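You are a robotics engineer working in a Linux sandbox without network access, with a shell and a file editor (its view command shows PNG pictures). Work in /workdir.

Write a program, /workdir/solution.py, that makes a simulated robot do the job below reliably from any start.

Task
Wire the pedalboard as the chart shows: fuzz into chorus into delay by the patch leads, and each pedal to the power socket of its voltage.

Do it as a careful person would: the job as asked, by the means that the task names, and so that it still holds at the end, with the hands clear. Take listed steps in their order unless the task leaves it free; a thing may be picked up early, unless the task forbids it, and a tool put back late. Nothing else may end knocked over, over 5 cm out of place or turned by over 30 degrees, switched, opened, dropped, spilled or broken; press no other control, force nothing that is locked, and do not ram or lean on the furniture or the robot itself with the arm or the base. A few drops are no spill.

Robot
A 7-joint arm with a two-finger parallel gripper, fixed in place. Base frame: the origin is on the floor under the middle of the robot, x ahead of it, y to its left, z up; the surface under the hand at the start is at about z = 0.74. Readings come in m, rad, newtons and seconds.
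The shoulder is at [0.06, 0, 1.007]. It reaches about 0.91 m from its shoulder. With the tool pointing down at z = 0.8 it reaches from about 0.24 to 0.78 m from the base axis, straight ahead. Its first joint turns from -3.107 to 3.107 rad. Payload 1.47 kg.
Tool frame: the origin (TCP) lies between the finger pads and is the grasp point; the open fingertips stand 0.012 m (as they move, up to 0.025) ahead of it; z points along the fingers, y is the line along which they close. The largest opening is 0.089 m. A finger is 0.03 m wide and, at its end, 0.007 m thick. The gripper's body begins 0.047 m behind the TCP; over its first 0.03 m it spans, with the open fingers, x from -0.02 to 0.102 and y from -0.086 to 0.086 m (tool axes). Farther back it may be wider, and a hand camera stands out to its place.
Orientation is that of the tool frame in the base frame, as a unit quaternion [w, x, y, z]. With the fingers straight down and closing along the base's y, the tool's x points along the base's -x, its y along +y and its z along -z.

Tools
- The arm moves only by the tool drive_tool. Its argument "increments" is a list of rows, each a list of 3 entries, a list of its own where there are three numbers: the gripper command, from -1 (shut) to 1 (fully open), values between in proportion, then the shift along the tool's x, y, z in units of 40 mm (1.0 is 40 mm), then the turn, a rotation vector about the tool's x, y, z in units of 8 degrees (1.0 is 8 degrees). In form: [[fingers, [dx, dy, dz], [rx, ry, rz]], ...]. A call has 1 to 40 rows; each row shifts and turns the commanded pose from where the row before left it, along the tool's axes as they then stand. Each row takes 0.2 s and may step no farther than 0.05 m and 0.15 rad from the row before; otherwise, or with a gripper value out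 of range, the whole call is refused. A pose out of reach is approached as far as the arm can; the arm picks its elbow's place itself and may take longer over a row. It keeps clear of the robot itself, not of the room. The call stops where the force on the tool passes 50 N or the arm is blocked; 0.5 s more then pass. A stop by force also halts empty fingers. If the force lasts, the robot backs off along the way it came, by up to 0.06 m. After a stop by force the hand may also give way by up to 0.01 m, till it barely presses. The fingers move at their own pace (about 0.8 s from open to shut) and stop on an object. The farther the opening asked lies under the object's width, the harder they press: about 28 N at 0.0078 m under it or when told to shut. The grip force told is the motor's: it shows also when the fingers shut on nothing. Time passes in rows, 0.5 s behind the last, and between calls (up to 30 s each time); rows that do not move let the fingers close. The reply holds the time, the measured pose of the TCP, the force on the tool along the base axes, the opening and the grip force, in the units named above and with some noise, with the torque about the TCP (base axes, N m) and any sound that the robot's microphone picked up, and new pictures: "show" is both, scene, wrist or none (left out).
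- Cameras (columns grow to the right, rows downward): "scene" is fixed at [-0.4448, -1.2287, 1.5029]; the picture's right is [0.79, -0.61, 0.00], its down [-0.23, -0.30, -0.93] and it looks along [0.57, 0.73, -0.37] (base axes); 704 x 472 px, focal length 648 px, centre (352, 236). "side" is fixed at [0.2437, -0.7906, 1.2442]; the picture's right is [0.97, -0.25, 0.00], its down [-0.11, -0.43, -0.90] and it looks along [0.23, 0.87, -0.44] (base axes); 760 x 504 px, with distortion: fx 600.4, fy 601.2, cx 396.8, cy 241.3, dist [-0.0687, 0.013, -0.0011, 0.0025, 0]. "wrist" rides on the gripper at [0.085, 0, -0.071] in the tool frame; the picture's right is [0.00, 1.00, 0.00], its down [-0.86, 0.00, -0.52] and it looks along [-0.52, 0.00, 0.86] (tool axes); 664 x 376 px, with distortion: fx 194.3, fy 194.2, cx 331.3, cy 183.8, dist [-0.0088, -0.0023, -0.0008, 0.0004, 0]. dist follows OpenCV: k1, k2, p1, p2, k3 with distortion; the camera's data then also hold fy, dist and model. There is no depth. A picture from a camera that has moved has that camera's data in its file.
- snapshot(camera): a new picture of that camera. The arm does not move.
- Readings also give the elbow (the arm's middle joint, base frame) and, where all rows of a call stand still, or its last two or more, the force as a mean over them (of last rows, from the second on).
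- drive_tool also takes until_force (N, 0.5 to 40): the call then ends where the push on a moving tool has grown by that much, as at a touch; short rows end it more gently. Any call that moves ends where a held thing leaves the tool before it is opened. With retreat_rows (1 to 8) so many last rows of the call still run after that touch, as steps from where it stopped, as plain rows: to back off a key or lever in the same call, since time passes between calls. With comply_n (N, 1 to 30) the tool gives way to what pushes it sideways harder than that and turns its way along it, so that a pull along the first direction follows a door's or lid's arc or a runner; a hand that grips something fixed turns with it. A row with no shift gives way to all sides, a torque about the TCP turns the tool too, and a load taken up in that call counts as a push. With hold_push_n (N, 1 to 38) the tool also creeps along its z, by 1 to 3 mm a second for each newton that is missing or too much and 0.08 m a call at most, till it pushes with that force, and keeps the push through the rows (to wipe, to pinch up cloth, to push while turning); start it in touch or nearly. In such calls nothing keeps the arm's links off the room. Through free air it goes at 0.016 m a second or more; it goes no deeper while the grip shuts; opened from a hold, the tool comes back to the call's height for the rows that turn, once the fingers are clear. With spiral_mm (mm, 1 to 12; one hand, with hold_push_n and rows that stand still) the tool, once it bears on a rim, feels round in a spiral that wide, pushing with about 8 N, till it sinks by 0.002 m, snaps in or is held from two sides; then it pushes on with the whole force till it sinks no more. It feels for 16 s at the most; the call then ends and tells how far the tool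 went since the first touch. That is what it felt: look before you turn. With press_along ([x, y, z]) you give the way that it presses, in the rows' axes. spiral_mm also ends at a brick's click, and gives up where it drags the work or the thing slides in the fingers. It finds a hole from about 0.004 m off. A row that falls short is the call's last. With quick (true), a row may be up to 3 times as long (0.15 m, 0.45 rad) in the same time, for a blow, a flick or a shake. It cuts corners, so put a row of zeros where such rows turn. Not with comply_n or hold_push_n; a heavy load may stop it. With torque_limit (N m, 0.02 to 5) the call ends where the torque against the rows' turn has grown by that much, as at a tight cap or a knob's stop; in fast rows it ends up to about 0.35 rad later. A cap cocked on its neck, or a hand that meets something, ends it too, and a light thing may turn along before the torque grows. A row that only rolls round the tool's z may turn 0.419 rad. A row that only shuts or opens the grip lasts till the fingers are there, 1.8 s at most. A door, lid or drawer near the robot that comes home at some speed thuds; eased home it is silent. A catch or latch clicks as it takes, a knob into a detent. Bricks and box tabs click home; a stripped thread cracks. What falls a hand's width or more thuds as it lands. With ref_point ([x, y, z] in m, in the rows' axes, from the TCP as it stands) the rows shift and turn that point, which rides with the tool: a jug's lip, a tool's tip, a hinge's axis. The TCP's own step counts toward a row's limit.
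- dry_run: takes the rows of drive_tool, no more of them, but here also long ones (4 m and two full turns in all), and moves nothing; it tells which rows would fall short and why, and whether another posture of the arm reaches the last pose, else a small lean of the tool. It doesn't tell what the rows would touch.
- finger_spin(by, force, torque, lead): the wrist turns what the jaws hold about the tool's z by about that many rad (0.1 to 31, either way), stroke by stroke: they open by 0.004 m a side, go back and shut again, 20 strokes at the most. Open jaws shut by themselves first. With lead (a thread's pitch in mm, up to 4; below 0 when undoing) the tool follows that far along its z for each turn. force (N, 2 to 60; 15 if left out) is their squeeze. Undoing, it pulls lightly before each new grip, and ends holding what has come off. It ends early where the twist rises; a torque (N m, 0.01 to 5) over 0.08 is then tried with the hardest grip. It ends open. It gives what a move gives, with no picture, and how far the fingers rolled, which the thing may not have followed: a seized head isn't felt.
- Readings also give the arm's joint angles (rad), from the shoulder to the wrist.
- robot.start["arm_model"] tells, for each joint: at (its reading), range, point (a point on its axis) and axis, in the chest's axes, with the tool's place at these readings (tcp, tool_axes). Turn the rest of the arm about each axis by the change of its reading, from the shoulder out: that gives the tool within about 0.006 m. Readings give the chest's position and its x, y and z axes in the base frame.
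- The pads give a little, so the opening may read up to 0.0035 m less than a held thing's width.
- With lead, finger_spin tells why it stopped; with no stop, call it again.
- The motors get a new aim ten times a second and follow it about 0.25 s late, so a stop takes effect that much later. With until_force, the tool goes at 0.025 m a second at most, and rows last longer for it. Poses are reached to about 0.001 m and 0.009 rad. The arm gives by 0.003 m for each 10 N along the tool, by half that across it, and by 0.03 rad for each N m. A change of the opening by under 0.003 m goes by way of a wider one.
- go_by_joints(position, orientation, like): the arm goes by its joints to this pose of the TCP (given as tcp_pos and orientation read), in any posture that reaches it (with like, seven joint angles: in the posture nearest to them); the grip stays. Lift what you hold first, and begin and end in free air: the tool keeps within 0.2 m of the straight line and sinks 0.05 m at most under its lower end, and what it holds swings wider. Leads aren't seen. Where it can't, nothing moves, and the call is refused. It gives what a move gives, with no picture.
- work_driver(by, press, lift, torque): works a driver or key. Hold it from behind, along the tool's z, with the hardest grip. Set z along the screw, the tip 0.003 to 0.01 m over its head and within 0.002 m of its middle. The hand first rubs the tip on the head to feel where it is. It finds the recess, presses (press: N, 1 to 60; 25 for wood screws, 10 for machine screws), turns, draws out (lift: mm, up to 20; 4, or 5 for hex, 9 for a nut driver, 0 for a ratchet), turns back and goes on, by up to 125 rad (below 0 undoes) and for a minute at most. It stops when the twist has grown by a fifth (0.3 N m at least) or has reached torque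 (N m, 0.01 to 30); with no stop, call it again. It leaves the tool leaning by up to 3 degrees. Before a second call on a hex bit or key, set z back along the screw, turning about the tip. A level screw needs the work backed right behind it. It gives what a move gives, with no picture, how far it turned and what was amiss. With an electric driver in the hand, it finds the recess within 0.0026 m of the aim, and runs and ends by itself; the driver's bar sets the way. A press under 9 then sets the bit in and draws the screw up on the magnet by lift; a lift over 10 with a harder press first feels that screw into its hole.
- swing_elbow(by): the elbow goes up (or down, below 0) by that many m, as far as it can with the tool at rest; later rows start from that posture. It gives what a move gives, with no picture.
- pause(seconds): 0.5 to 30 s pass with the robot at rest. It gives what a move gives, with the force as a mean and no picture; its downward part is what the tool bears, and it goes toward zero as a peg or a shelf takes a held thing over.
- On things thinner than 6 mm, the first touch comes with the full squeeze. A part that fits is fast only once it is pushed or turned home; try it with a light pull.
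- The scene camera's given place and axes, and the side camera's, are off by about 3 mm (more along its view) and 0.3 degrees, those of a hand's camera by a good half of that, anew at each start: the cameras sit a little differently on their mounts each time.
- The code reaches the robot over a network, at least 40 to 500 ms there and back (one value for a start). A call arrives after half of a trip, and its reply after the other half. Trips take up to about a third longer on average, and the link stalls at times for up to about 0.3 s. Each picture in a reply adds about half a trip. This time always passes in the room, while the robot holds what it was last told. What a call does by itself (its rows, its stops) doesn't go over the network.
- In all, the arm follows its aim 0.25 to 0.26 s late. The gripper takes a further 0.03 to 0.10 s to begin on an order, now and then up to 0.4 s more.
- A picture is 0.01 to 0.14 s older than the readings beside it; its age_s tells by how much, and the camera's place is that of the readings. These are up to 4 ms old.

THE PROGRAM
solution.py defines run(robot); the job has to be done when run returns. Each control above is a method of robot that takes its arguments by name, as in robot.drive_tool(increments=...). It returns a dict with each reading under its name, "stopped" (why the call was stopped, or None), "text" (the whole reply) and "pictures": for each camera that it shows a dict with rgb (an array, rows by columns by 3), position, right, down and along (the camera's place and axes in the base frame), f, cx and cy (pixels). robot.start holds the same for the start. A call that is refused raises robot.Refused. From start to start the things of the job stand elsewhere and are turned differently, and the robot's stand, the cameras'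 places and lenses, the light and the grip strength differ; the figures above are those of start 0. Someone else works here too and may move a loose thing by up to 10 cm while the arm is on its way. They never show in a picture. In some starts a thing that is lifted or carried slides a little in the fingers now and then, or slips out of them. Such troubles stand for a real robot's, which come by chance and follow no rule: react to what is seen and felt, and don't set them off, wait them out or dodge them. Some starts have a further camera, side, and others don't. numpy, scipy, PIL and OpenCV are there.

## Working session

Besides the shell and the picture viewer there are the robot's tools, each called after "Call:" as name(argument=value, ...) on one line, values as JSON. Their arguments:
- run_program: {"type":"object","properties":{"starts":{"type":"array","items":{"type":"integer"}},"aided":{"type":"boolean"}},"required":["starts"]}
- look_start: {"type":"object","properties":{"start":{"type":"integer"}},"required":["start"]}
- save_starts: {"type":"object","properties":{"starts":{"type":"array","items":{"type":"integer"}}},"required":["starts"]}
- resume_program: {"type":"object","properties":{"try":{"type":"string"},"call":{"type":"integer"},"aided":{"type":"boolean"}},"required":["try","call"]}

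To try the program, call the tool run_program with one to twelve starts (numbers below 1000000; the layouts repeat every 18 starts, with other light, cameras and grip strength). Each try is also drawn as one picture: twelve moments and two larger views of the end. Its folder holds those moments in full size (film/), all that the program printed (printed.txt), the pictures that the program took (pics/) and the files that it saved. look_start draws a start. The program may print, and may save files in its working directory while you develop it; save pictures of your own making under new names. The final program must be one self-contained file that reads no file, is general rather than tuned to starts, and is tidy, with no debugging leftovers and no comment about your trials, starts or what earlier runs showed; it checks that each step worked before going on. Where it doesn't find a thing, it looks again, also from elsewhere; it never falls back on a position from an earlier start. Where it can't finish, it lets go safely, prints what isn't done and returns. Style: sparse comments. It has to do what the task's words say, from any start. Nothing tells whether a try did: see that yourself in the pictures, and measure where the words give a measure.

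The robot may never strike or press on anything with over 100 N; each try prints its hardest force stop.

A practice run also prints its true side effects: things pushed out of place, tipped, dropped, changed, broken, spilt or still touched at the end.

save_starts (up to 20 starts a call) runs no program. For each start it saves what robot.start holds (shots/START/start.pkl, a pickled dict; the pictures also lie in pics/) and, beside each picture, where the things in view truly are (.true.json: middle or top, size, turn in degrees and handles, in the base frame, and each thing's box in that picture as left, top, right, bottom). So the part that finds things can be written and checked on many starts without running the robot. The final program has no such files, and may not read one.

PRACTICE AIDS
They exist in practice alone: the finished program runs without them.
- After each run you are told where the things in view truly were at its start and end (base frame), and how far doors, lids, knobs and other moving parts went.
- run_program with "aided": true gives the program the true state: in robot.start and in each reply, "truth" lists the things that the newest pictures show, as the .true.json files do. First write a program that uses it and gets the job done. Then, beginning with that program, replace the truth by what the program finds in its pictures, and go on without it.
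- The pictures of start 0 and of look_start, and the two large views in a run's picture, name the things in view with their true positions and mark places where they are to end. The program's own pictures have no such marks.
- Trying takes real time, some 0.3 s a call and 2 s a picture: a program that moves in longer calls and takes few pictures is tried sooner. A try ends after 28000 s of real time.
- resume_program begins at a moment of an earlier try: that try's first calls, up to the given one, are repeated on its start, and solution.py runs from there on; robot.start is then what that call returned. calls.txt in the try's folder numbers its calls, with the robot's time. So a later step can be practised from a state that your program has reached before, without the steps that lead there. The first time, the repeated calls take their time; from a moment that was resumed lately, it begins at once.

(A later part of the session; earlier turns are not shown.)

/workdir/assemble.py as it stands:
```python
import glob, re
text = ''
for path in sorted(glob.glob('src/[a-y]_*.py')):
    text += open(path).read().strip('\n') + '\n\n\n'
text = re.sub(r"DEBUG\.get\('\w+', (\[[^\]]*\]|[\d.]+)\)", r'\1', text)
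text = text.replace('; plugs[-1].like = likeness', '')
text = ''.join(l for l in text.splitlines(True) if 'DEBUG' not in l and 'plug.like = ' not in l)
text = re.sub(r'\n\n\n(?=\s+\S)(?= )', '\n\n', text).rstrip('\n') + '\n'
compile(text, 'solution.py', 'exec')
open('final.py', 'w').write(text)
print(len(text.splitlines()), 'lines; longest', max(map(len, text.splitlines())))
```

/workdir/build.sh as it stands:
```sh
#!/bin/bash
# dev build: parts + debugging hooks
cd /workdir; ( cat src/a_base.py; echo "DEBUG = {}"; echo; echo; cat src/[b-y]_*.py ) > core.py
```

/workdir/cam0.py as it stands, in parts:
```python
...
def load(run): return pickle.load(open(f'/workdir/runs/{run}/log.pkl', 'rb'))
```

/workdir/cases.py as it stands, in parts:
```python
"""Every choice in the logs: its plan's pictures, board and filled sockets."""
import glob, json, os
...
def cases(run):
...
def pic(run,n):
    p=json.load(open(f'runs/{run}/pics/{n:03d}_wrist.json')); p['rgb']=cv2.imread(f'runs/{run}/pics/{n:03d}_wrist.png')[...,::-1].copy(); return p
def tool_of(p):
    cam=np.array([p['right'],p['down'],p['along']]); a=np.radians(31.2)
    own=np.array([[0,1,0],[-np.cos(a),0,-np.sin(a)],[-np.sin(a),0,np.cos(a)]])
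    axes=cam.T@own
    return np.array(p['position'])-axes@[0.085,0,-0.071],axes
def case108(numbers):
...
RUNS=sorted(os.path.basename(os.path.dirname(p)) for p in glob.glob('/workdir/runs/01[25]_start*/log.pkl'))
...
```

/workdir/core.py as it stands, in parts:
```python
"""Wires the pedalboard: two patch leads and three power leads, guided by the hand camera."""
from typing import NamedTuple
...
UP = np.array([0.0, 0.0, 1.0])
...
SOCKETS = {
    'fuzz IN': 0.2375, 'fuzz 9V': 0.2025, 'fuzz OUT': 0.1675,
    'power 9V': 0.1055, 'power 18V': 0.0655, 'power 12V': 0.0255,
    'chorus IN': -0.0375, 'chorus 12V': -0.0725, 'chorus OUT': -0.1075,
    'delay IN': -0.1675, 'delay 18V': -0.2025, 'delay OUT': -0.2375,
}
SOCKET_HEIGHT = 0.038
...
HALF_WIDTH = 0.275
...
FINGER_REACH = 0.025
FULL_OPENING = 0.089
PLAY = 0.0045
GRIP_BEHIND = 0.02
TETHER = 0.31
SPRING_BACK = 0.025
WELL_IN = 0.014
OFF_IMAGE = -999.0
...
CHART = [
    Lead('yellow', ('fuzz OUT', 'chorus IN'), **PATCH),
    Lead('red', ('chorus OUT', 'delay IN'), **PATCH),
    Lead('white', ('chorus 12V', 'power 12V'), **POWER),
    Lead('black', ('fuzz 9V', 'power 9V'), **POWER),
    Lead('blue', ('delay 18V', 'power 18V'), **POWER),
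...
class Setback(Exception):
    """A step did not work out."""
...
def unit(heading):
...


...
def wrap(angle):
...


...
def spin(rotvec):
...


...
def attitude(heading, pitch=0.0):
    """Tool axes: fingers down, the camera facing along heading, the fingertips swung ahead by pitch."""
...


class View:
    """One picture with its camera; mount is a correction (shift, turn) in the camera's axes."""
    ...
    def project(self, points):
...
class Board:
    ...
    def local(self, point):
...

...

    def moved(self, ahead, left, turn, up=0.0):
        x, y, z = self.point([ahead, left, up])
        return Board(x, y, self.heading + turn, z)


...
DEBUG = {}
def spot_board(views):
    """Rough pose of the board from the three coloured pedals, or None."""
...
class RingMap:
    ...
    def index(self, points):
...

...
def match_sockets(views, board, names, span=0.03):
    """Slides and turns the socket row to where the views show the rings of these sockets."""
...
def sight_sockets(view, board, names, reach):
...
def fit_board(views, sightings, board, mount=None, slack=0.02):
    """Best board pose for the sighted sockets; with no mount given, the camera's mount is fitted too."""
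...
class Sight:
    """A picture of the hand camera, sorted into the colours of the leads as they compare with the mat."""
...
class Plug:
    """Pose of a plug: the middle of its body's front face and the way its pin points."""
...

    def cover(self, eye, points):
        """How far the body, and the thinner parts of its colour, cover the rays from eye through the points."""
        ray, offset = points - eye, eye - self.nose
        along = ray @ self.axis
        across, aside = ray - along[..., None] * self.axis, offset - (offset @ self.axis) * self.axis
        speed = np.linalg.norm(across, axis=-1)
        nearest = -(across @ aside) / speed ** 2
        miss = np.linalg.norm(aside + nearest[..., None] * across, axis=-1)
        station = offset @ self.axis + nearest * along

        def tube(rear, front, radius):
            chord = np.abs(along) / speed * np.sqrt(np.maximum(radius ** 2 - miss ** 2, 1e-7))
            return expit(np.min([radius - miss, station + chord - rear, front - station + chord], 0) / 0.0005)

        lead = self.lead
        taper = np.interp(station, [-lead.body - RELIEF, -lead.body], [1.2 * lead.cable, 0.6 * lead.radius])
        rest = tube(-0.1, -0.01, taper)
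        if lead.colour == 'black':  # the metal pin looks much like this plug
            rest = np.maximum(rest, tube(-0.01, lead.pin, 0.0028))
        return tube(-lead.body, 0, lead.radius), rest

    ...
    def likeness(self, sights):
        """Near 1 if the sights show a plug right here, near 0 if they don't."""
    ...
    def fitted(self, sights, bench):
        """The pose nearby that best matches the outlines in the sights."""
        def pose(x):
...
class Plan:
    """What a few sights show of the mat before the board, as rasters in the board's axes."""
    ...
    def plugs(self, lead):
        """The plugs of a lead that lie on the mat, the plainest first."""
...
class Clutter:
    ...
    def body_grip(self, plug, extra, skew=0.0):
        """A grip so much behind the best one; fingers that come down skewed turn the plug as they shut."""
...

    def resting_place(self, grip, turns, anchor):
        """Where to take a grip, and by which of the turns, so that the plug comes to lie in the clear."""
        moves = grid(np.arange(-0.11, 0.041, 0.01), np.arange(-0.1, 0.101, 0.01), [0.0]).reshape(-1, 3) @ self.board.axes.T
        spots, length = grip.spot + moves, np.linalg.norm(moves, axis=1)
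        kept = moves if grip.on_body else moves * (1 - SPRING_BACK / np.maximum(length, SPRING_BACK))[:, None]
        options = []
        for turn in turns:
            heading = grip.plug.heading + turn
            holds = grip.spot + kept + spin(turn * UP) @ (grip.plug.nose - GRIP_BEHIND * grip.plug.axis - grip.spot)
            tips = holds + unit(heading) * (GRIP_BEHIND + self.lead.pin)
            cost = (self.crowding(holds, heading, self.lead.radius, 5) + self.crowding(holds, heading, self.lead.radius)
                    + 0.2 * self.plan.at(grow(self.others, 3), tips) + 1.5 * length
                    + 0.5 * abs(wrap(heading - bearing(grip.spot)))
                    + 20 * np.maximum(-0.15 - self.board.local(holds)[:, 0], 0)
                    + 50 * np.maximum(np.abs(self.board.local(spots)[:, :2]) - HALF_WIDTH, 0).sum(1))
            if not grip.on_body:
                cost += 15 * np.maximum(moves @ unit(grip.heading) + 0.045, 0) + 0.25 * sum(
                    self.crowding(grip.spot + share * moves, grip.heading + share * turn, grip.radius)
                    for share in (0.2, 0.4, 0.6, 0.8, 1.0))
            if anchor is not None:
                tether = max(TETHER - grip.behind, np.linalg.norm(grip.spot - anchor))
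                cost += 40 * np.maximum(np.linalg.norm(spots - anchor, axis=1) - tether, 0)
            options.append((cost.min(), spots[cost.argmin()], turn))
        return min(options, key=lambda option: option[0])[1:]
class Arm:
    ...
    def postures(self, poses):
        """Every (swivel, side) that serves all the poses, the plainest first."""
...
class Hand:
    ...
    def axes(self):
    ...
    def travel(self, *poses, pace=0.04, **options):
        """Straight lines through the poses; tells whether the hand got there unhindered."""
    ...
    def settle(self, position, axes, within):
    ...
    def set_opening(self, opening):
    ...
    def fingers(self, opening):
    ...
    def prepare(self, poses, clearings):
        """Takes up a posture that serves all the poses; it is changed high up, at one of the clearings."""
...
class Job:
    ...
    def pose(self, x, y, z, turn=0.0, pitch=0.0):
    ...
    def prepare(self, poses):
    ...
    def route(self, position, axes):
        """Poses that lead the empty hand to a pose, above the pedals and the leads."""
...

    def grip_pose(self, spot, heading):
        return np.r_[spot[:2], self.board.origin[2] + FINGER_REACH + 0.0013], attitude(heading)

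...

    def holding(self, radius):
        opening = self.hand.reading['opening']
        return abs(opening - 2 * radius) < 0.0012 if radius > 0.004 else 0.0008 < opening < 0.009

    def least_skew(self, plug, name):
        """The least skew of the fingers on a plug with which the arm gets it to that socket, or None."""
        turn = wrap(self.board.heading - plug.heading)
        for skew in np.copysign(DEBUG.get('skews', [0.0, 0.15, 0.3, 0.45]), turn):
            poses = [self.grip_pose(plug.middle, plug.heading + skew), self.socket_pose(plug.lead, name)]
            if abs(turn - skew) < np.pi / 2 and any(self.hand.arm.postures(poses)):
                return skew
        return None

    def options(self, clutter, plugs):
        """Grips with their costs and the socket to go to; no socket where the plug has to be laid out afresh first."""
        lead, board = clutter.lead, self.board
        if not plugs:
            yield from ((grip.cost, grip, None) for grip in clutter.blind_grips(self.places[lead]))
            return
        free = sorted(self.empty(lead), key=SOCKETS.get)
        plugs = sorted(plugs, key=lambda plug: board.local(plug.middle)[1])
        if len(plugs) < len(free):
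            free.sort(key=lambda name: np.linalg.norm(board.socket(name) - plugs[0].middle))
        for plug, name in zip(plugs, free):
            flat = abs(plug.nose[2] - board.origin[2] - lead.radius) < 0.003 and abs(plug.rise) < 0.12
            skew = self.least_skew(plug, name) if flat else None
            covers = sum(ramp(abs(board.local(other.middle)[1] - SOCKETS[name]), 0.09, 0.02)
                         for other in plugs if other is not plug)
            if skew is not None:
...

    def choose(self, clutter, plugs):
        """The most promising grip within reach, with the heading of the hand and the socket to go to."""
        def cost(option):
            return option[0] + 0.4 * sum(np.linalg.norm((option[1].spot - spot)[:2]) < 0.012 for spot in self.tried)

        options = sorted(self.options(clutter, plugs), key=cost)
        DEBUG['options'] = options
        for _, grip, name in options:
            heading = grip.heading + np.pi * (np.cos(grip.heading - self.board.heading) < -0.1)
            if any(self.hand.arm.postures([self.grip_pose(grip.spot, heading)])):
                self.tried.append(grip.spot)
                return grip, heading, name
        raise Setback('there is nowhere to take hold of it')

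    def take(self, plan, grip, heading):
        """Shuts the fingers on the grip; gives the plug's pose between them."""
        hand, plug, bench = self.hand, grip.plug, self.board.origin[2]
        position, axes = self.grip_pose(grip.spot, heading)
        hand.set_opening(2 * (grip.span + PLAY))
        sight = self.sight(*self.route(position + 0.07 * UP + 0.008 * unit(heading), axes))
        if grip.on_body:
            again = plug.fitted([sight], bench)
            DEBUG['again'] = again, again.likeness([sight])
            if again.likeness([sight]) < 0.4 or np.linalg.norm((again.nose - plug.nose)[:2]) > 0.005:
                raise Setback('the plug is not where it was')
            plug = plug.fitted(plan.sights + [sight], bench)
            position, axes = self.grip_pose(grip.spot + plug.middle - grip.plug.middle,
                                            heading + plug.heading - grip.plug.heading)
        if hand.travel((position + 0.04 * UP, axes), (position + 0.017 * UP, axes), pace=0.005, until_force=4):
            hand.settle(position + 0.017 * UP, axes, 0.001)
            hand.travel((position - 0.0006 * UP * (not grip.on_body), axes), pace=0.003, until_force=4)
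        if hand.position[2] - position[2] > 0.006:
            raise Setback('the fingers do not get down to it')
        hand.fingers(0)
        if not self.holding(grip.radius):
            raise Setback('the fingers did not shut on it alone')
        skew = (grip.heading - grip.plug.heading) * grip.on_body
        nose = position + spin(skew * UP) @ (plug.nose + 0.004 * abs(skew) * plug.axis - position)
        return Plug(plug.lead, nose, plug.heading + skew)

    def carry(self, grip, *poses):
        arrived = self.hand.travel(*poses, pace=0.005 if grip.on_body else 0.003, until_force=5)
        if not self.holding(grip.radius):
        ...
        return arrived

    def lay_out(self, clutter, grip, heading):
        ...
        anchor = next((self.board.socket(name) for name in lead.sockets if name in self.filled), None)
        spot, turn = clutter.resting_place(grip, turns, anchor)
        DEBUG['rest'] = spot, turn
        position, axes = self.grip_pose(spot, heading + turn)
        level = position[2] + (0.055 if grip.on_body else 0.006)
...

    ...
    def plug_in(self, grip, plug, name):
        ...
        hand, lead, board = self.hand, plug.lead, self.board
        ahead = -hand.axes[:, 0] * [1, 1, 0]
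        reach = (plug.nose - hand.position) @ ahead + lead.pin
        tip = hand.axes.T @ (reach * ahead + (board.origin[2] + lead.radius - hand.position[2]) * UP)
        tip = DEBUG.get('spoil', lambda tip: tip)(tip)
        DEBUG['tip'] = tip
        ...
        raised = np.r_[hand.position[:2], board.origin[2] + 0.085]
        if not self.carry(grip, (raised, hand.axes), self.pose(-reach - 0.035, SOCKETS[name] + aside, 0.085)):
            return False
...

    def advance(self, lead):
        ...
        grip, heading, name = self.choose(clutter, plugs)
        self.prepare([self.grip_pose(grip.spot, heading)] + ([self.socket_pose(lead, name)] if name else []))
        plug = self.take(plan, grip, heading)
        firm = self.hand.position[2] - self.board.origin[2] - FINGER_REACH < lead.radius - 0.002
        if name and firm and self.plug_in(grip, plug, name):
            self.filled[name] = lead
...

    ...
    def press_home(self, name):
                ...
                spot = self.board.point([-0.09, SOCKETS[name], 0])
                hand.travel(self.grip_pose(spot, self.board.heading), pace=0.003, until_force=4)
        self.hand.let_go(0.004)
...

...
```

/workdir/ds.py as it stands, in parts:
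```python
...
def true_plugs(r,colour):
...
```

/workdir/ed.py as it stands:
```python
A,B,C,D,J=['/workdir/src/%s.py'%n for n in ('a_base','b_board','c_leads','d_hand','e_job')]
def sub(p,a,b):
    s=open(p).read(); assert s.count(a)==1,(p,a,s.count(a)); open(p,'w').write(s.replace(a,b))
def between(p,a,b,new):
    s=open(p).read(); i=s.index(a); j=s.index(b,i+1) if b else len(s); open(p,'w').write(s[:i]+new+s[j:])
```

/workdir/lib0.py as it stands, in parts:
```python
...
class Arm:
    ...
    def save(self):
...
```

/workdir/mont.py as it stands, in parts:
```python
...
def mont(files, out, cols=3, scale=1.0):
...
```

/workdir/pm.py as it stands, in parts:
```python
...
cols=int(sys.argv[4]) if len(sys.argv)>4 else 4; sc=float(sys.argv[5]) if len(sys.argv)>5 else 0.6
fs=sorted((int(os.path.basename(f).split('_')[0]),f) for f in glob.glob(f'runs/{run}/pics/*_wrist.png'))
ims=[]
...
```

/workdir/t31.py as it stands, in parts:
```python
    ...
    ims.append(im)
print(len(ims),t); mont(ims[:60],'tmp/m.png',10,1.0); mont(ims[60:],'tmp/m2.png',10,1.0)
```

```bash
cd /workdir; cat > ov.py <<'EOF'
"""One overview picture for every grip of a try."""
import sys,glob,os
from cases import *
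from mont import mont
run=sys.argv[1]; lo,hi=(int(sys.argv[2]),int(sys.argv[3])) if len(sys.argv)>3 else (0,999)
ns=sorted(int(os.path.basename(f).split('_')[0]) for f in glob.glob(f'runs/{run}/pics/*_wrist.png'))
P={n:json.load(open(f'runs/{run}/pics/{n:03d}_wrist.json')) for n in ns}
takes=[i for i,n in enumerate(ns) if abs(P[n]['position'][2]-0.9072)<0.0035 and i>12]
ims=[]
for k,i in enumerate(takes):
    if not lo<=k<hi: continue
    p=pic(run,ns[i]); tcp,axes=tool_of(p); spot=np.r_[tcp[:2]+0.008*axes[:2,0],0.744]
    best=min(ns[i-5:i],key=lambda n:abs(np.linalg.norm(np.array(P[n]['position'][:2])-spot[:2])-0.04) if P[n]['position'][2]>0.92 else 9) 
    best=ns[i-4] if len(sys.argv)>4 else best
    v=View(pic(run,best)); im=(255*(v.rgb[...,::-1]/255)**0.6).astype(np.uint8).copy()
    box=spot+np.array([[-.015,-.014,0],[.015,-.014,0],[.015,.014,0],[-.015,.014,0]])@axes.T*[1,1,0]
    cv2.polylines(im,[np.round(v.project(box)).astype(np.int32)],True,(255,0,255),1)
    im=im[:330,130:530].copy(); cv2.putText(im,'%d:%d'%(k,ns[i]),(3,20),0,0.7,(255,255,255),2); ims.append(im)
print(len(takes)); mont(ims,'tmp/m.png',6,0.8)
EOF
python3 ov.py 022_start122 0 36 x
```

```text
74
```

View /workdir/tmp/m.png

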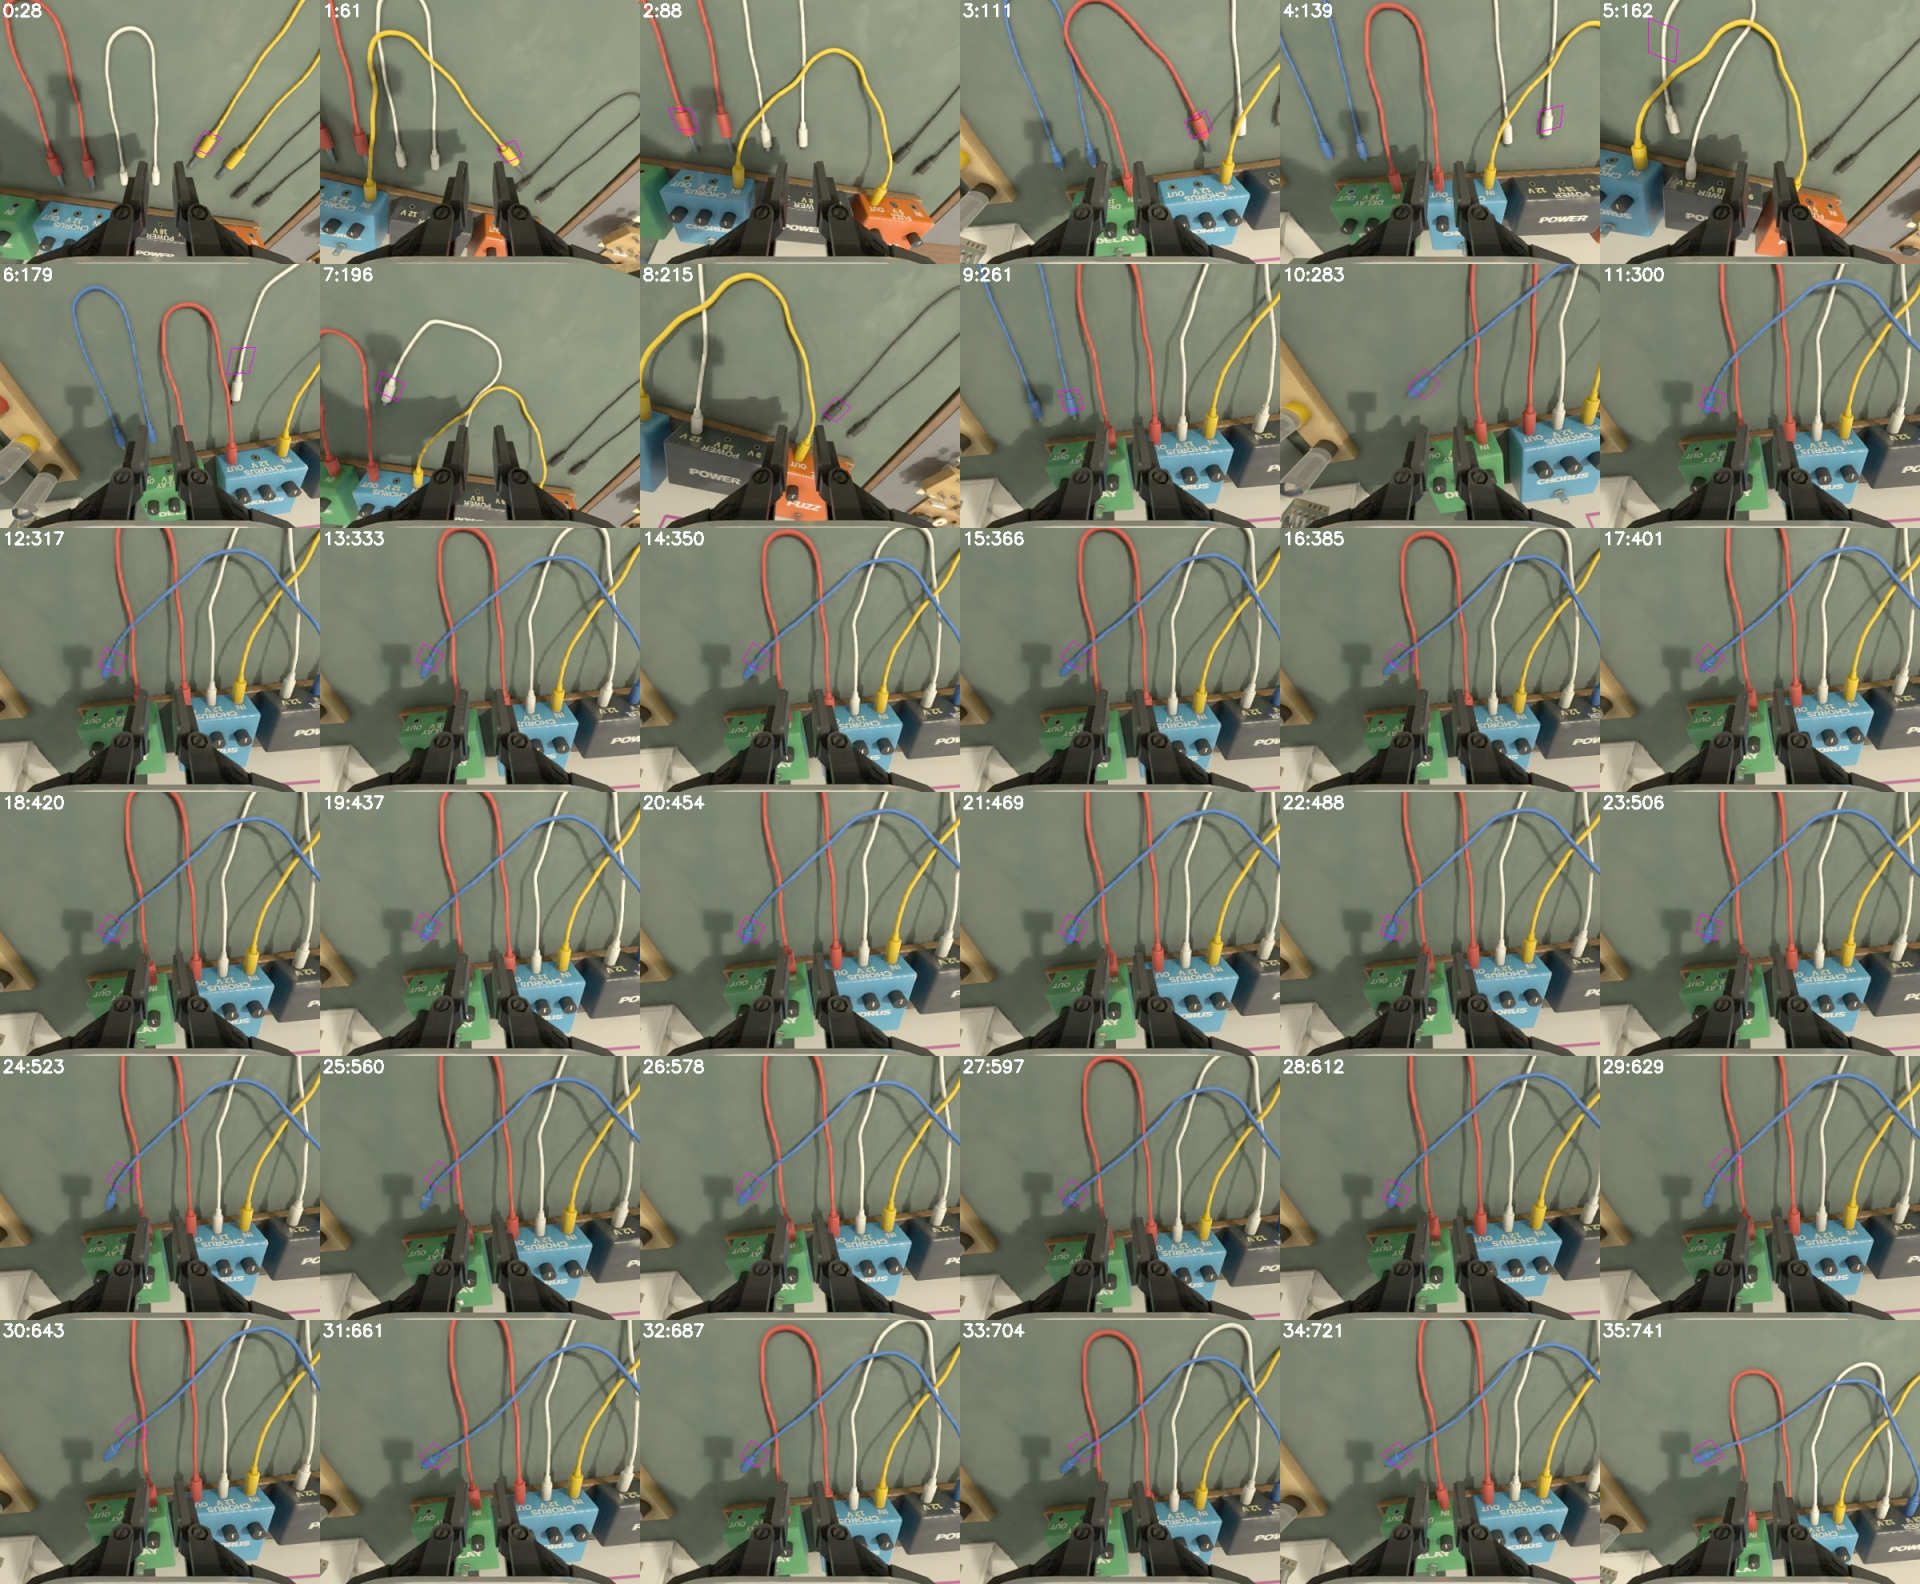

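```bash
cd /workdir && python3 ov.py 022_start130 0 36 x && cat >> cases.py <<'EOF'
def unaided(run):
    """Board, mount and picture numbers (five looks and the one before the grip) for every grip of a try without log."""
    ns=sorted(int(os.path.basename(f).split('_')[0]) for f in glob.glob(f'runs/{run}/pics/*_wrist.png'))
    P={n:json.load(open(f'runs/{run}/pics/{n:03d}_wrist.json')) for n in ns}; names=list(SOCKETS)
    views=[View(pic(run,n)) for n in ns[2:9]]
    b=match_sockets(views[:2],spot_board([View(pic(run,ns[1]))]),names); m=np.zeros(6)
    for reach in (0.005,0.003,0.002):
        b,m,miss=fit_board(views,[sight_sockets(View(v.picture,m),b,names,reach) for v in views],b,None)
    takes=[i for i,n in enumerate(ns) if abs(P[n]['position'][2]-0.9072)<0.0035 and i>12]
    return b,m,[ns[i-5:i+1] for i in takes]
def plan_of(run,b,m,ns): return Plan(b,[Sight(View(p,m),b,*tool_of(p),0.02) for p in (pic(run,n) for n in ns[:5])])
EOF
cat > t33.py <<'EOF'
from cases import *
run='022_start122'; b,m,T=unaided(run)
for k in list(range(10,22))+list(range(66,74)):
    plan=plan_of(run,b,m,T[k])
    for p in plan.plugs(CHART[4])[:1]: print(k,np.round(b.local(p.nose)*1000,1),round(np.degrees(wrap(p.heading-b.heading))),'rise %.2f like %.2f'%(p.rise,p.like))
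EOF
python3 t33.py
```

```text
33
10 [ -74.1 -248.2    6.5] -59 rise -0.13 like 0.82
11 [ -42.1 -220.3    6.7] -34 rise -0.21 like 0.82
12 [ -45.5 -219.3    6.6] -36 rise -0.22 like 0.82
13 [ -58.7 -218.2    6.7] -39 rise -0.22 like 0.82
14 [ -60.8 -220.1    6.3] -45 rise -0.25 like 0.82
15 [ -62.9 -219.4    6.3] -50 rise -0.29 like 0.82
16 [ -67.2 -217.2    6.6] -53 rise -0.30 like 0.82
17 [ -54.5 -232.3    6.5] -53 rise -0.38 like 0.81
18 [ -56.3 -227.2    6.3] -47 rise -0.29 like 0.82
19 [ -56.1 -223.9    6.8] -43 rise -0.27 like 0.82
20 [ -37.9 -230.2    6.8] -38 rise -0.25 like 0.82
21 [ -40.1 -227.8    6.3] -38 rise -0.28 like 0.81
66 [ -48.1 -227.8    6.9] -43 rise -0.19 like 0.82
67 [ -72.8 -200.9    7.1] -47 rise -0.20 like 0.83
68 [ -80.2 -201.6    7.1] -50 rise -0.18 like 0.83
69 [-173.2 -204.9    7.3] -73 rise -0.04 like 0.82
70 [-187.4 -142.7   11.2] -82 rise 0.02 like 0.83
71 [-171.4 -121.     7.4] -72 rise -0.05 like 0.83
72 [-255.9  -73.4    7.2] -91 rise -0.05 like 0.83
73 [-240.2   26.5    6.4] -94 rise -0.04 like 0.82
```

View /workdir/tmp/m.png

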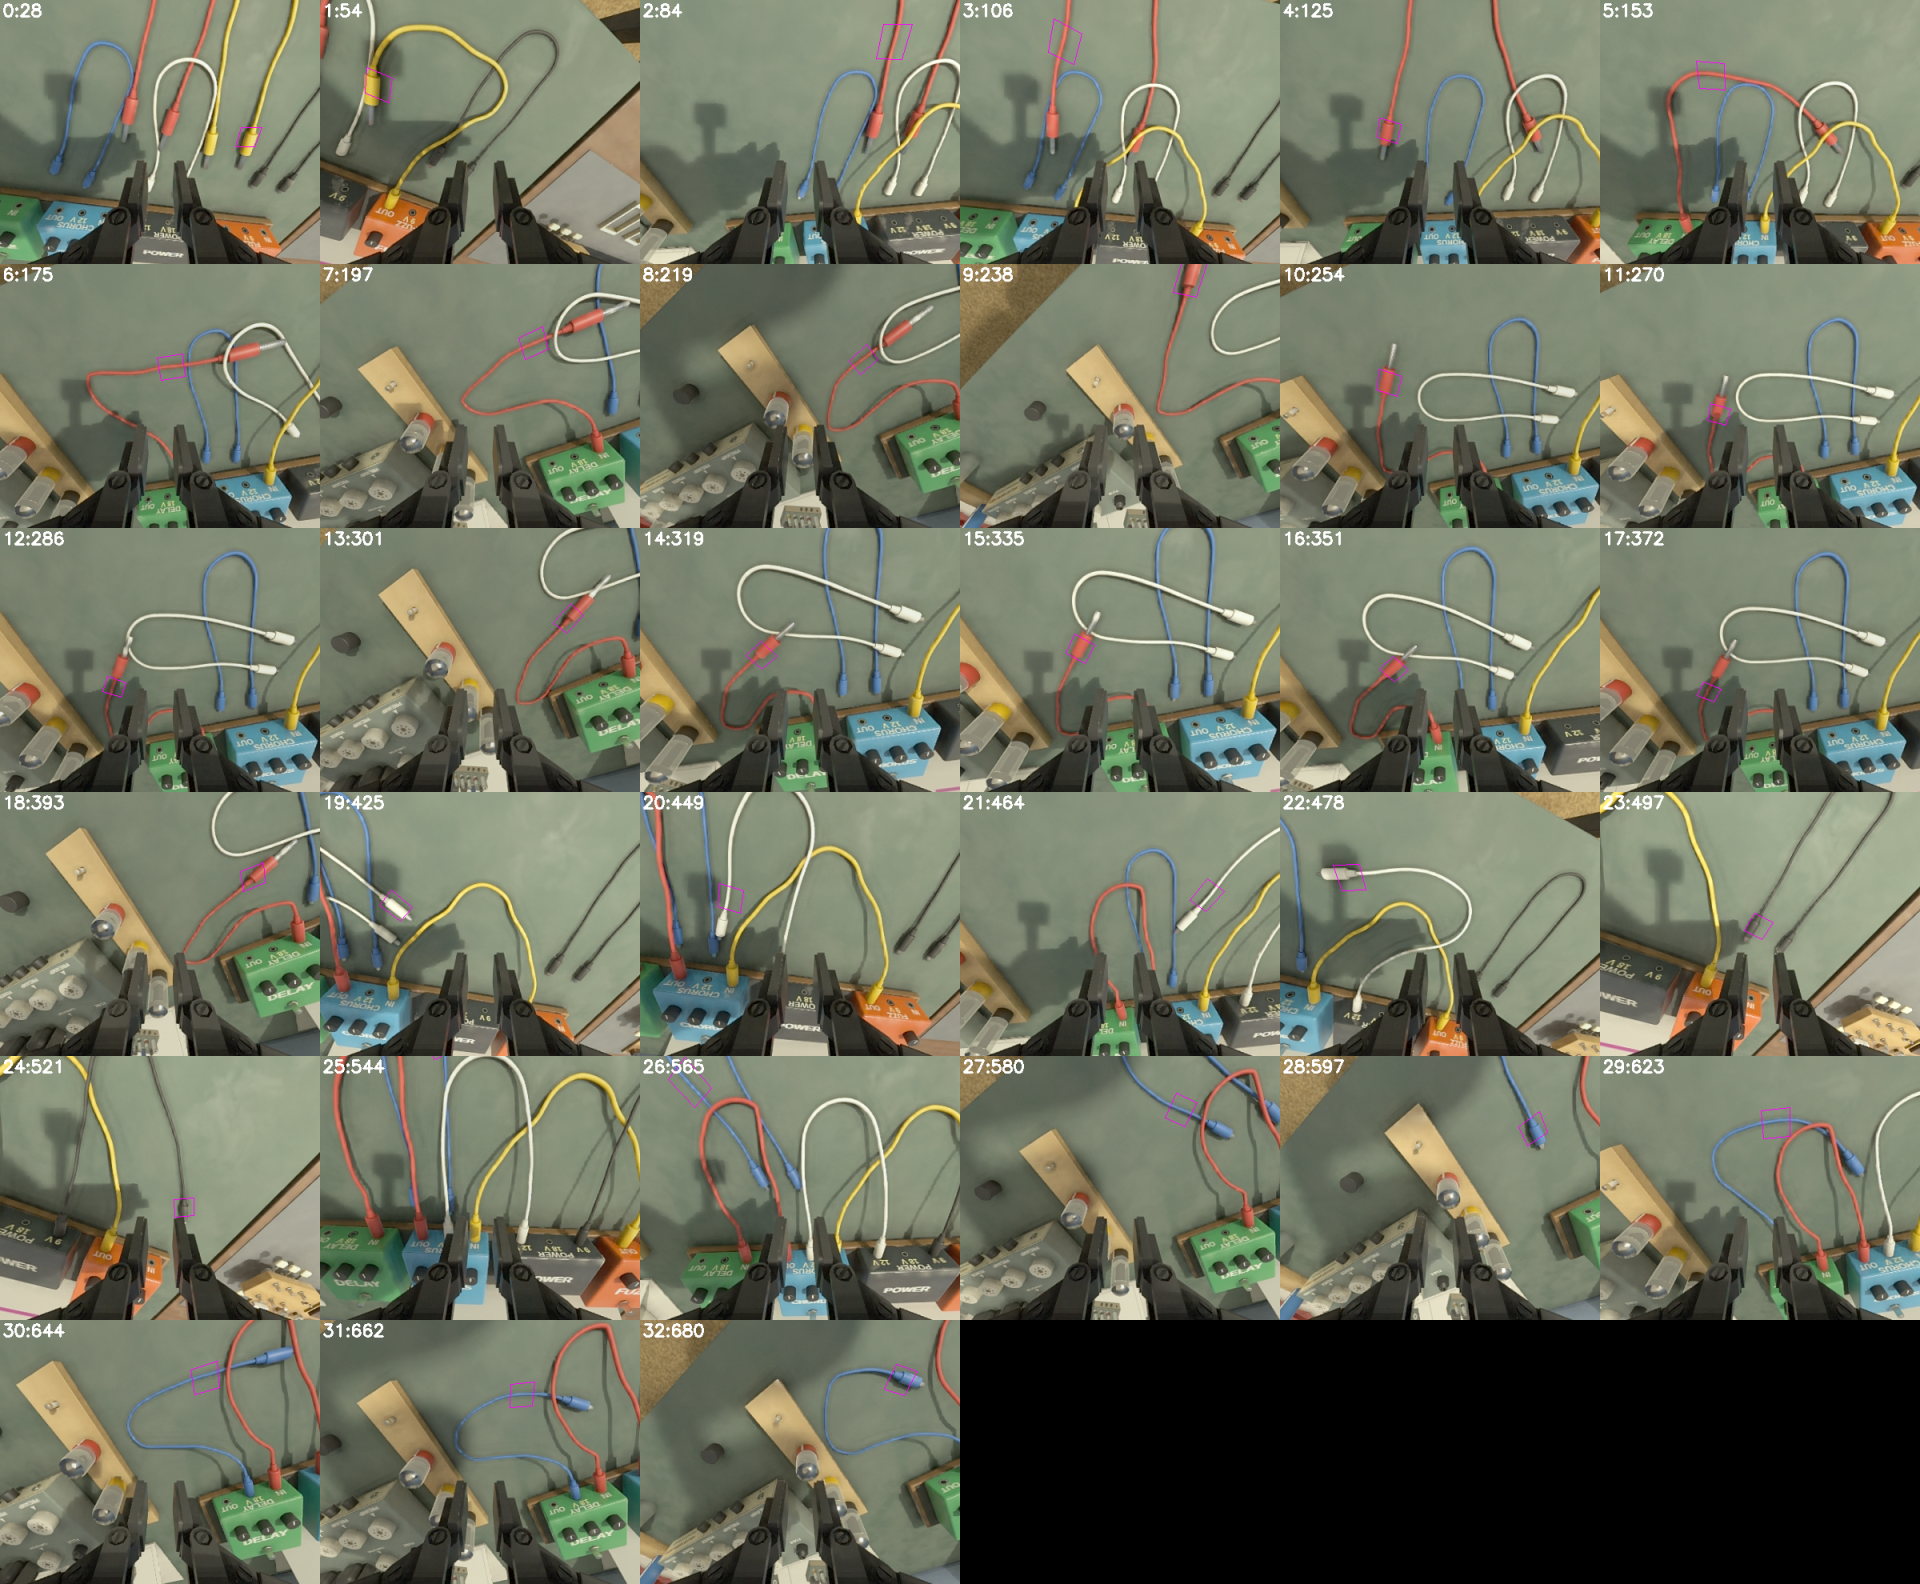

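```bash
cd /workdir && cat > t34.py <<'EOF'
from cases import *
import collections
rows=[]; things=collections.defaultdict(list)
for run in RUNS+['021_start%d'%s for s in (108,36,45,117,112,118)]:
    log,b0,m=load(run); seen=set()
    for t,r in log:
        if t!='note':
            for q in r.get('truth',[]):
                if q['name'] not in seen and not any(k in q['name'] for k in('lead','plug','pedalboard')):
                    seen.add(q['name']); things[q['name']].append((*b0.local(q.get('centre',q.get('top'))),*q['size'][:3]))
    for c in cases(run):
        if c['lead'].colour not in('blue','white') and len(rows)%3: 
            pass
        plan=Plan(c['board'],c['sights'])
        T=[x for t,r in log if t!='note' and c['time']-9<r['time']<=c['time'] and 'truth' in r and r.get('pictures') for x in true_plugs(r,c['lead'].colour)]
        for p in plan.plugs(c['lead'])[:2-sum(n in c['filled'] for n in c['lead'].sockets)]:
            if not T: continue
            n,a=min(T,key=lambda t:np.linalg.norm(t[0]-p.nose))
            if np.linalg.norm(n-p.nose)<0.008: rows.append((CHART.index(c['lead']),p.rise,np.arcsin(a[2]),p.nose[2]-0.74,n[2]-0.74))
R=np.array(rows); np.save('tmp/rise.npy',R)
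for k,l in enumerate(CHART):
    r=R[R[:,0]==k]; print(l.colour,len(r),'rise err',np.percentile(r[:,1]-r[:,2],[0,5,50,95,100]).round(3),'z err',(1000*np.percentile(r[:,3]-r[:,4],[0,5,50,95,100])).round(1))
print(np.round(R[(abs(R[:,2])>0.06)|(abs(R[:,1])>0.06)]*[1,1,1,1000,1000],2))
for k,v in things.items(): v=np.array(v); print(k,len(v),v.min(0).round(3),v.max(0).round(3))
EOF
time python3 t34.py
```

```text
yellow 74 rise err [-0.014  0.003  0.03   0.055  0.089] z err [-2.  -1.2  0.3  1.7  2.3]
red 94 rise err [-0.025 -0.     0.023  0.041  0.054] z err [-1.1 -0.3  0.6  1.3  1.8]
white 76 rise err [-0.028 -0.011  0.019  0.056  0.09 ] z err [-0.4 -0.   1.1  2.6  3.8]
black 77 rise err [-0.049 -0.03   0.007  0.036  0.087] z err [-1.8 -1.5 -0.3  1.2  1.6]
blue 76 rise err [-0.013  0.008  0.033  0.056  0.071] z err [-1.6 -0.7  0.4  1.4  2.3]
[[ 1.   -0.04 -0.07  9.23  8.58]
 [ 0.    0.08 -0.    6.51  7.  ]
 [ 2.    0.07 -0.    9.08  6.  ]
 [ 4.    0.06 -0.    7.97  6.  ]
 [ 0.    0.09 -0.    8.96  7.  ]
 [ 4.    0.06 -0.    6.78  6.  ]
 [ 2.    0.09 -0.    9.8   6.  ]
 [ 4.    0.07 -0.    7.32  6.  ]
 [ 2.    0.07 -0.    9.57  6.  ]
 [ 4.   -0.08 -0.12  6.78  6.35]
 [ 0.    0.06 -0.    8.64  7.  ]
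 [ 4.    0.07 -0.    8.26  6.  ]
 [ 2.   -0.12 -0.17  7.68  5.66]
 [ 2.   -0.07 -0.12  7.75  6.35]
 [ 2.   -0.01 -0.07  9.75  6.06]
 [ 4.   -0.09 -0.12  6.85  6.35]
 [ 3.    0.09 -0.    6.92  6.  ]
 [ 4.   -0.1  -0.14  5.8   6.12]
 [ 0.    0.08 -0.    9.28  7.  ]]
fuse 13 [-0.225 -0.448  0.019  0.006  0.006  0.032] [-0.194 -0.375  0.019  0.006  0.006  0.032]
pickup ring 18 [-0.164  0.508  0.006  0.047  0.088  0.009] [-0.125  0.581  0.007  0.047  0.088  0.009]
rectifier valve 18 [-0.101 -0.447  0.046  0.032  0.032  0.083] [-0.061 -0.374  0.047  0.032  0.032  0.083]
short valve 18 [-0.169 -0.448  0.04   0.032  0.032  0.071] [-0.129 -0.375  0.041  0.032  0.032  0.071]
string nut 15 [0.042 0.478 0.013 0.006 0.043 0.01 ] [0.078 0.552 0.014 0.006 0.043 0.01 ]
tall valve 18 [-0.034 -0.447  0.051  0.032  0.032  0.093] [ 0.006 -0.374  0.052  0.032  0.032  0.093]
valve stand 13 [-0.125 -0.448  0.009  0.054  0.27   0.018] [-0.093 -0.375  0.01   0.054  0.27   0.018]
truss rod cover 1 [0.1   0.515 0.018 0.039 0.028 0.005] [0.1   0.515 0.018 0.039 0.028 0.005]
real	5m52.062s
user	5m47.654s
sys	0m2.560s
```

```bash
cd /workdir && cat > tmp/e6.py <<'EOF'
from ed import *
sub(A,"FULL_OPENING = 0.089\n","CAMERA_REACH = 0.105\nFULL_OPENING = 0.089\n")
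sub(A,"GRIP_BEHIND = 0.02\n","GRIP_BEHIND = 0.02\nGRIP_HEIGHT = FINGER_REACH + 0.0013\nSTEEPEST = -0.4\n")
sub(A,'''    def moved(self, ahead''','''    def cramps(self, spots, heading):
        """How far the camera, behind fingers at these spots, reaches over the board or far out beside it."""
        x, y, _ = np.moveaxis(self.local(spots - CAMERA_REACH * unit(heading)), -1, 0)
        return np.maximum(np.maximum(x + 0.01, np.abs(y) - HALF_WIDTH - 0.06), 0)

    def moved(self, ahead''')
sub(C,'''    def cover(self, eye, points):
''','''    def grounded(self, bench):
        """This plug with its front on the mat: level, unless its tail is plainly raised."""
        rise = max(self.rise, STEEPEST) if self.rise < -0.05 else 0.0
        height = max(self.lead.radius, 0.003 - self.lead.pin * np.sin(rise))
        return Plug(self.lead, np.r_[self.nose[:2], bench + height], self.heading, rise)

    def cover(self, eye, points):
''')
sub(C,'''    def resting_place(self, grip, turns, anchor):
''','''    def resting_place(self, grip, facing, turns, anchor, avoid):
''')
sub(C,'''                    + 50 * np.maximum(np.abs(self.board.local(spots)[:, :2]) - HALF_WIDTH, 0).sum(1))
''','''                    + 50 * np.maximum(np.abs(self.board.local(spots)[:, :2]) - HALF_WIDTH, 0).sum(1)
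                    + 50 * self.board.cramps(spots, facing + turn) + 10 * self.board.cramps(holds, heading)
                    + 0.25 * sum(np.linalg.norm(holds - place, axis=1) < 0.025 for place in avoid))
''')
between(J,"    def grip_pose(self","    def holding(self",'''    def low_pose(self, spot, heading):
        return np.r_[spot[:2], self.board.origin[2] + GRIP_HEIGHT], attitude(heading)

    def grip_pose(self, grip, heading):
        """The hand leans with a plug whose tail is raised."""
        if not grip.on_body:
            return self.low_pose(grip.spot, heading)
        plug = grip.plug.grounded(self.board.origin[2])
        axes = attitude(heading, plug.rise * np.cos(heading - plug.heading))
        return plug.nose - grip.behind * plug.axis - (GRIP_HEIGHT - grip.radius) * axes[:, 2], axes

    def socket_pose(self, lead, name, gap=0.0):
        return self.pose(-GRIP_BEHIND - gap, SOCKETS[name], SOCKET_HEIGHT + GRIP_HEIGHT - lead.radius)

    def poses_for(self, grip, heading, name):
        return [self.grip_pose(grip, heading)] + ([self.socket_pose(grip.plug.lead, name)] if name else [])

    def feasible(self, grip, heading, name):
        roomy = self.board.cramps(grip.spot, heading) == 0
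        return roomy and any(self.hand.arm.postures(self.poses_for(grip, heading, name)))

''')
between(J,"    def least_skew(self","    def options(self",'''    def least_skew(self, clutter, plug, name):
        """The least skew of the fingers on a plug with which it can go straight to that socket, or None."""
        lift = plug.nose[2] - plug.grounded(self.board.origin[2]).nose[2]
        if abs(lift) > 0.003 or not STEEPEST < plug.rise < 0.12:
            return None
        turn = wrap(self.board.heading - plug.heading)
        for skew in np.copysign(DEBUG.get('skews', [0.0, 0.15, 0.3, 0.45]), turn):
            if abs(turn - skew) < 2.6 and self.feasible(clutter.body_grip(plug, 0.0, skew), plug.heading + skew, name):
                return skew
        return None

''')
sub(J,'''            flat = abs(plug.nose[2] - board.origin[2] - lead.radius) < 0.003 and abs(plug.rise) < 0.12
            skew = self.least_skew(plug, name) if flat else None
''','''            skew = self.least_skew(clutter, plug, name)
''')
between(J,"        def cost(option):","    def carry(self",'''        def cost(option):
            return option[0] + 0.4 * sum(np.linalg.norm((option[1].spot - old.spot)[:2]) < 0.012 for old in self.tried)

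        options = sorted(self.options(clutter, plugs), key=cost)
        DEBUG['options'] = options
        for _, grip, name in options:
            headings = [grip.heading] if name else [grip.heading, grip.heading + np.pi]
            if not grip.on_body and np.cos(grip.heading - self.board.heading) < -0.1:
                headings.reverse()
            for heading in headings:
                if self.feasible(grip, heading, name):
                    self.tried.append(grip)
                    return grip, heading, name
        raise Setback('there is nowhere to take hold of it')

    def take(self, plan, grip, heading):
        """Shuts the fingers on the grip; gives the plug's pose between them."""
        hand, plug, bench = self.hand, grip.plug, self.board.origin[2]
        position, axes = self.grip_pose(grip, heading)
        hand.set_opening(2 * (grip.span + PLAY))
        sight = self.sight(*self.route(position - 0.07 * axes[:, 2] + 0.008 * unit(heading), axes))
        if grip.on_body:
            again = plug.fitted([sight], bench)
            DEBUG['again'] = again, again.likeness([sight])
            if again.likeness([sight]) < 0.4 or np.linalg.norm((again.nose - plug.nose)[:2]) > 0.005:
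                raise Setback('the plug is not where it was')
            plug = plug.fitted(plan.sights + [sight], bench).grounded(bench)
            position, axes = self.grip_pose(grip._replace(plug=plug), heading + plug.heading - grip.plug.heading)
        back = -axes[:, 2]
        if hand.travel((position + 0.04 * back, axes), (position + 0.017 * back, axes), pace=0.005, until_force=4):
            hand.settle(position + 0.017 * back, axes, 0.001)
            hand.travel((position - 0.0006 * back * (not grip.on_body), axes), pace=0.003, until_force=4)
        if (hand.position - position) @ back > 0.006:
            raise Setback('the fingers do not get down to it')
        hand.fingers(0)
        if not self.holding(grip.radius):
            raise Setback('the fingers did not shut on it alone')
        skew = (grip.heading - grip.plug.heading) * grip.on_body
        nose = position + spin(skew * UP) @ (plug.nose + 0.004 * abs(skew) * plug.axis - position)
        return Plug(plug.lead, nose, plug.heading + skew, plug.rise)

''')
sub(J,'''        spot, turn = clutter.resting_place(grip, turns, anchor)
''','''        avoid = [old.spot for old in self.tried if old.on_body]
        spot, turn = clutter.resting_place(grip, heading, turns, anchor, avoid)
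''')
sub(J,"position, axes = self.grip_pose(spot, heading + turn)","position, axes = self.low_pose(spot, heading + turn)")
sub(J,"hand.travel(self.grip_pose(spot, self.board.heading)","hand.travel(self.low_pose(spot, self.board.heading)")
sub(J,'''        ahead = -hand.axes[:, 0] * [1, 1, 0]
        reach = (plug.nose - hand.position) @ ahead + lead.pin
        tip = hand.axes.T @ (reach * ahead + (board.origin[2] + lead.radius - hand.position[2]) * UP)
''','''        tip = (plug.nose + lead.pin * plug.axis - hand.position) @ hand.axes * [1, 0, 1]
''')
sub(J,"self.pose(-reach - 0.035,","self.pose(tip[0] - 0.035,")
sub(J,'''        self.prepare([self.grip_pose(grip.spot, heading)] + ([self.socket_pose(lead, name)] if name else []))
''','''        self.prepare(self.poses_for(grip, heading, name))
''')
sub(J,'''        firm = self.hand.position[2] - self.board.origin[2] - FINGER_REACH < lead.radius - 0.002
''','''        firm = (plug.nose - self.hand.position) @ self.hand.axes[:, 2] < FINGER_REACH - 0.002
''')
EOF
PYTHONPATH=. python3 tmp/e6.py && ./build.sh && python3 assemble.py && grep -n "grip_pose\|low_pose" src/*.py | cut -c1-150; python3 - <<'EOF'
from cases import *
d=load('015_start36')[0][0][1]['arm_model']; print(d['range'])
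EOF
```

```text
1250 lines; longest 124
src/e_job.py:176:    def low_pose(self, spot, heading):
src/e_job.py:179:    def grip_pose(self, grip, heading):
src/e_job.py:182:            return self.low_pose(grip.spot, heading)
src/e_job.py:191:        return [self.grip_pose(grip, heading)] + ([self.socket_pose(grip.plug.lead, name)] if name else [])
src/e_job.py:253:        position, axes = self.grip_pose(grip, heading)
src/e_job.py:262:            position, axes = self.grip_pose(grip._replace(plug=plug), heading + plug.heading - grip.plug.heading)
src/e_job.py:294:        position, axes = self.low_pose(spot, heading + turn)
src/e_job.py:408:                hand.travel(self.low_pose(spot, self.board.heading), pace=0.003, until_force=4)
[[-3.05433, 3.05433], [-2.02458, 2.05949], [-3.05433, 3.05433], [-0.05236, 3.15905], [-3.05433, 3.05433], [-1.65806, 3.10669], [-3.05433, 3.05433]]
```

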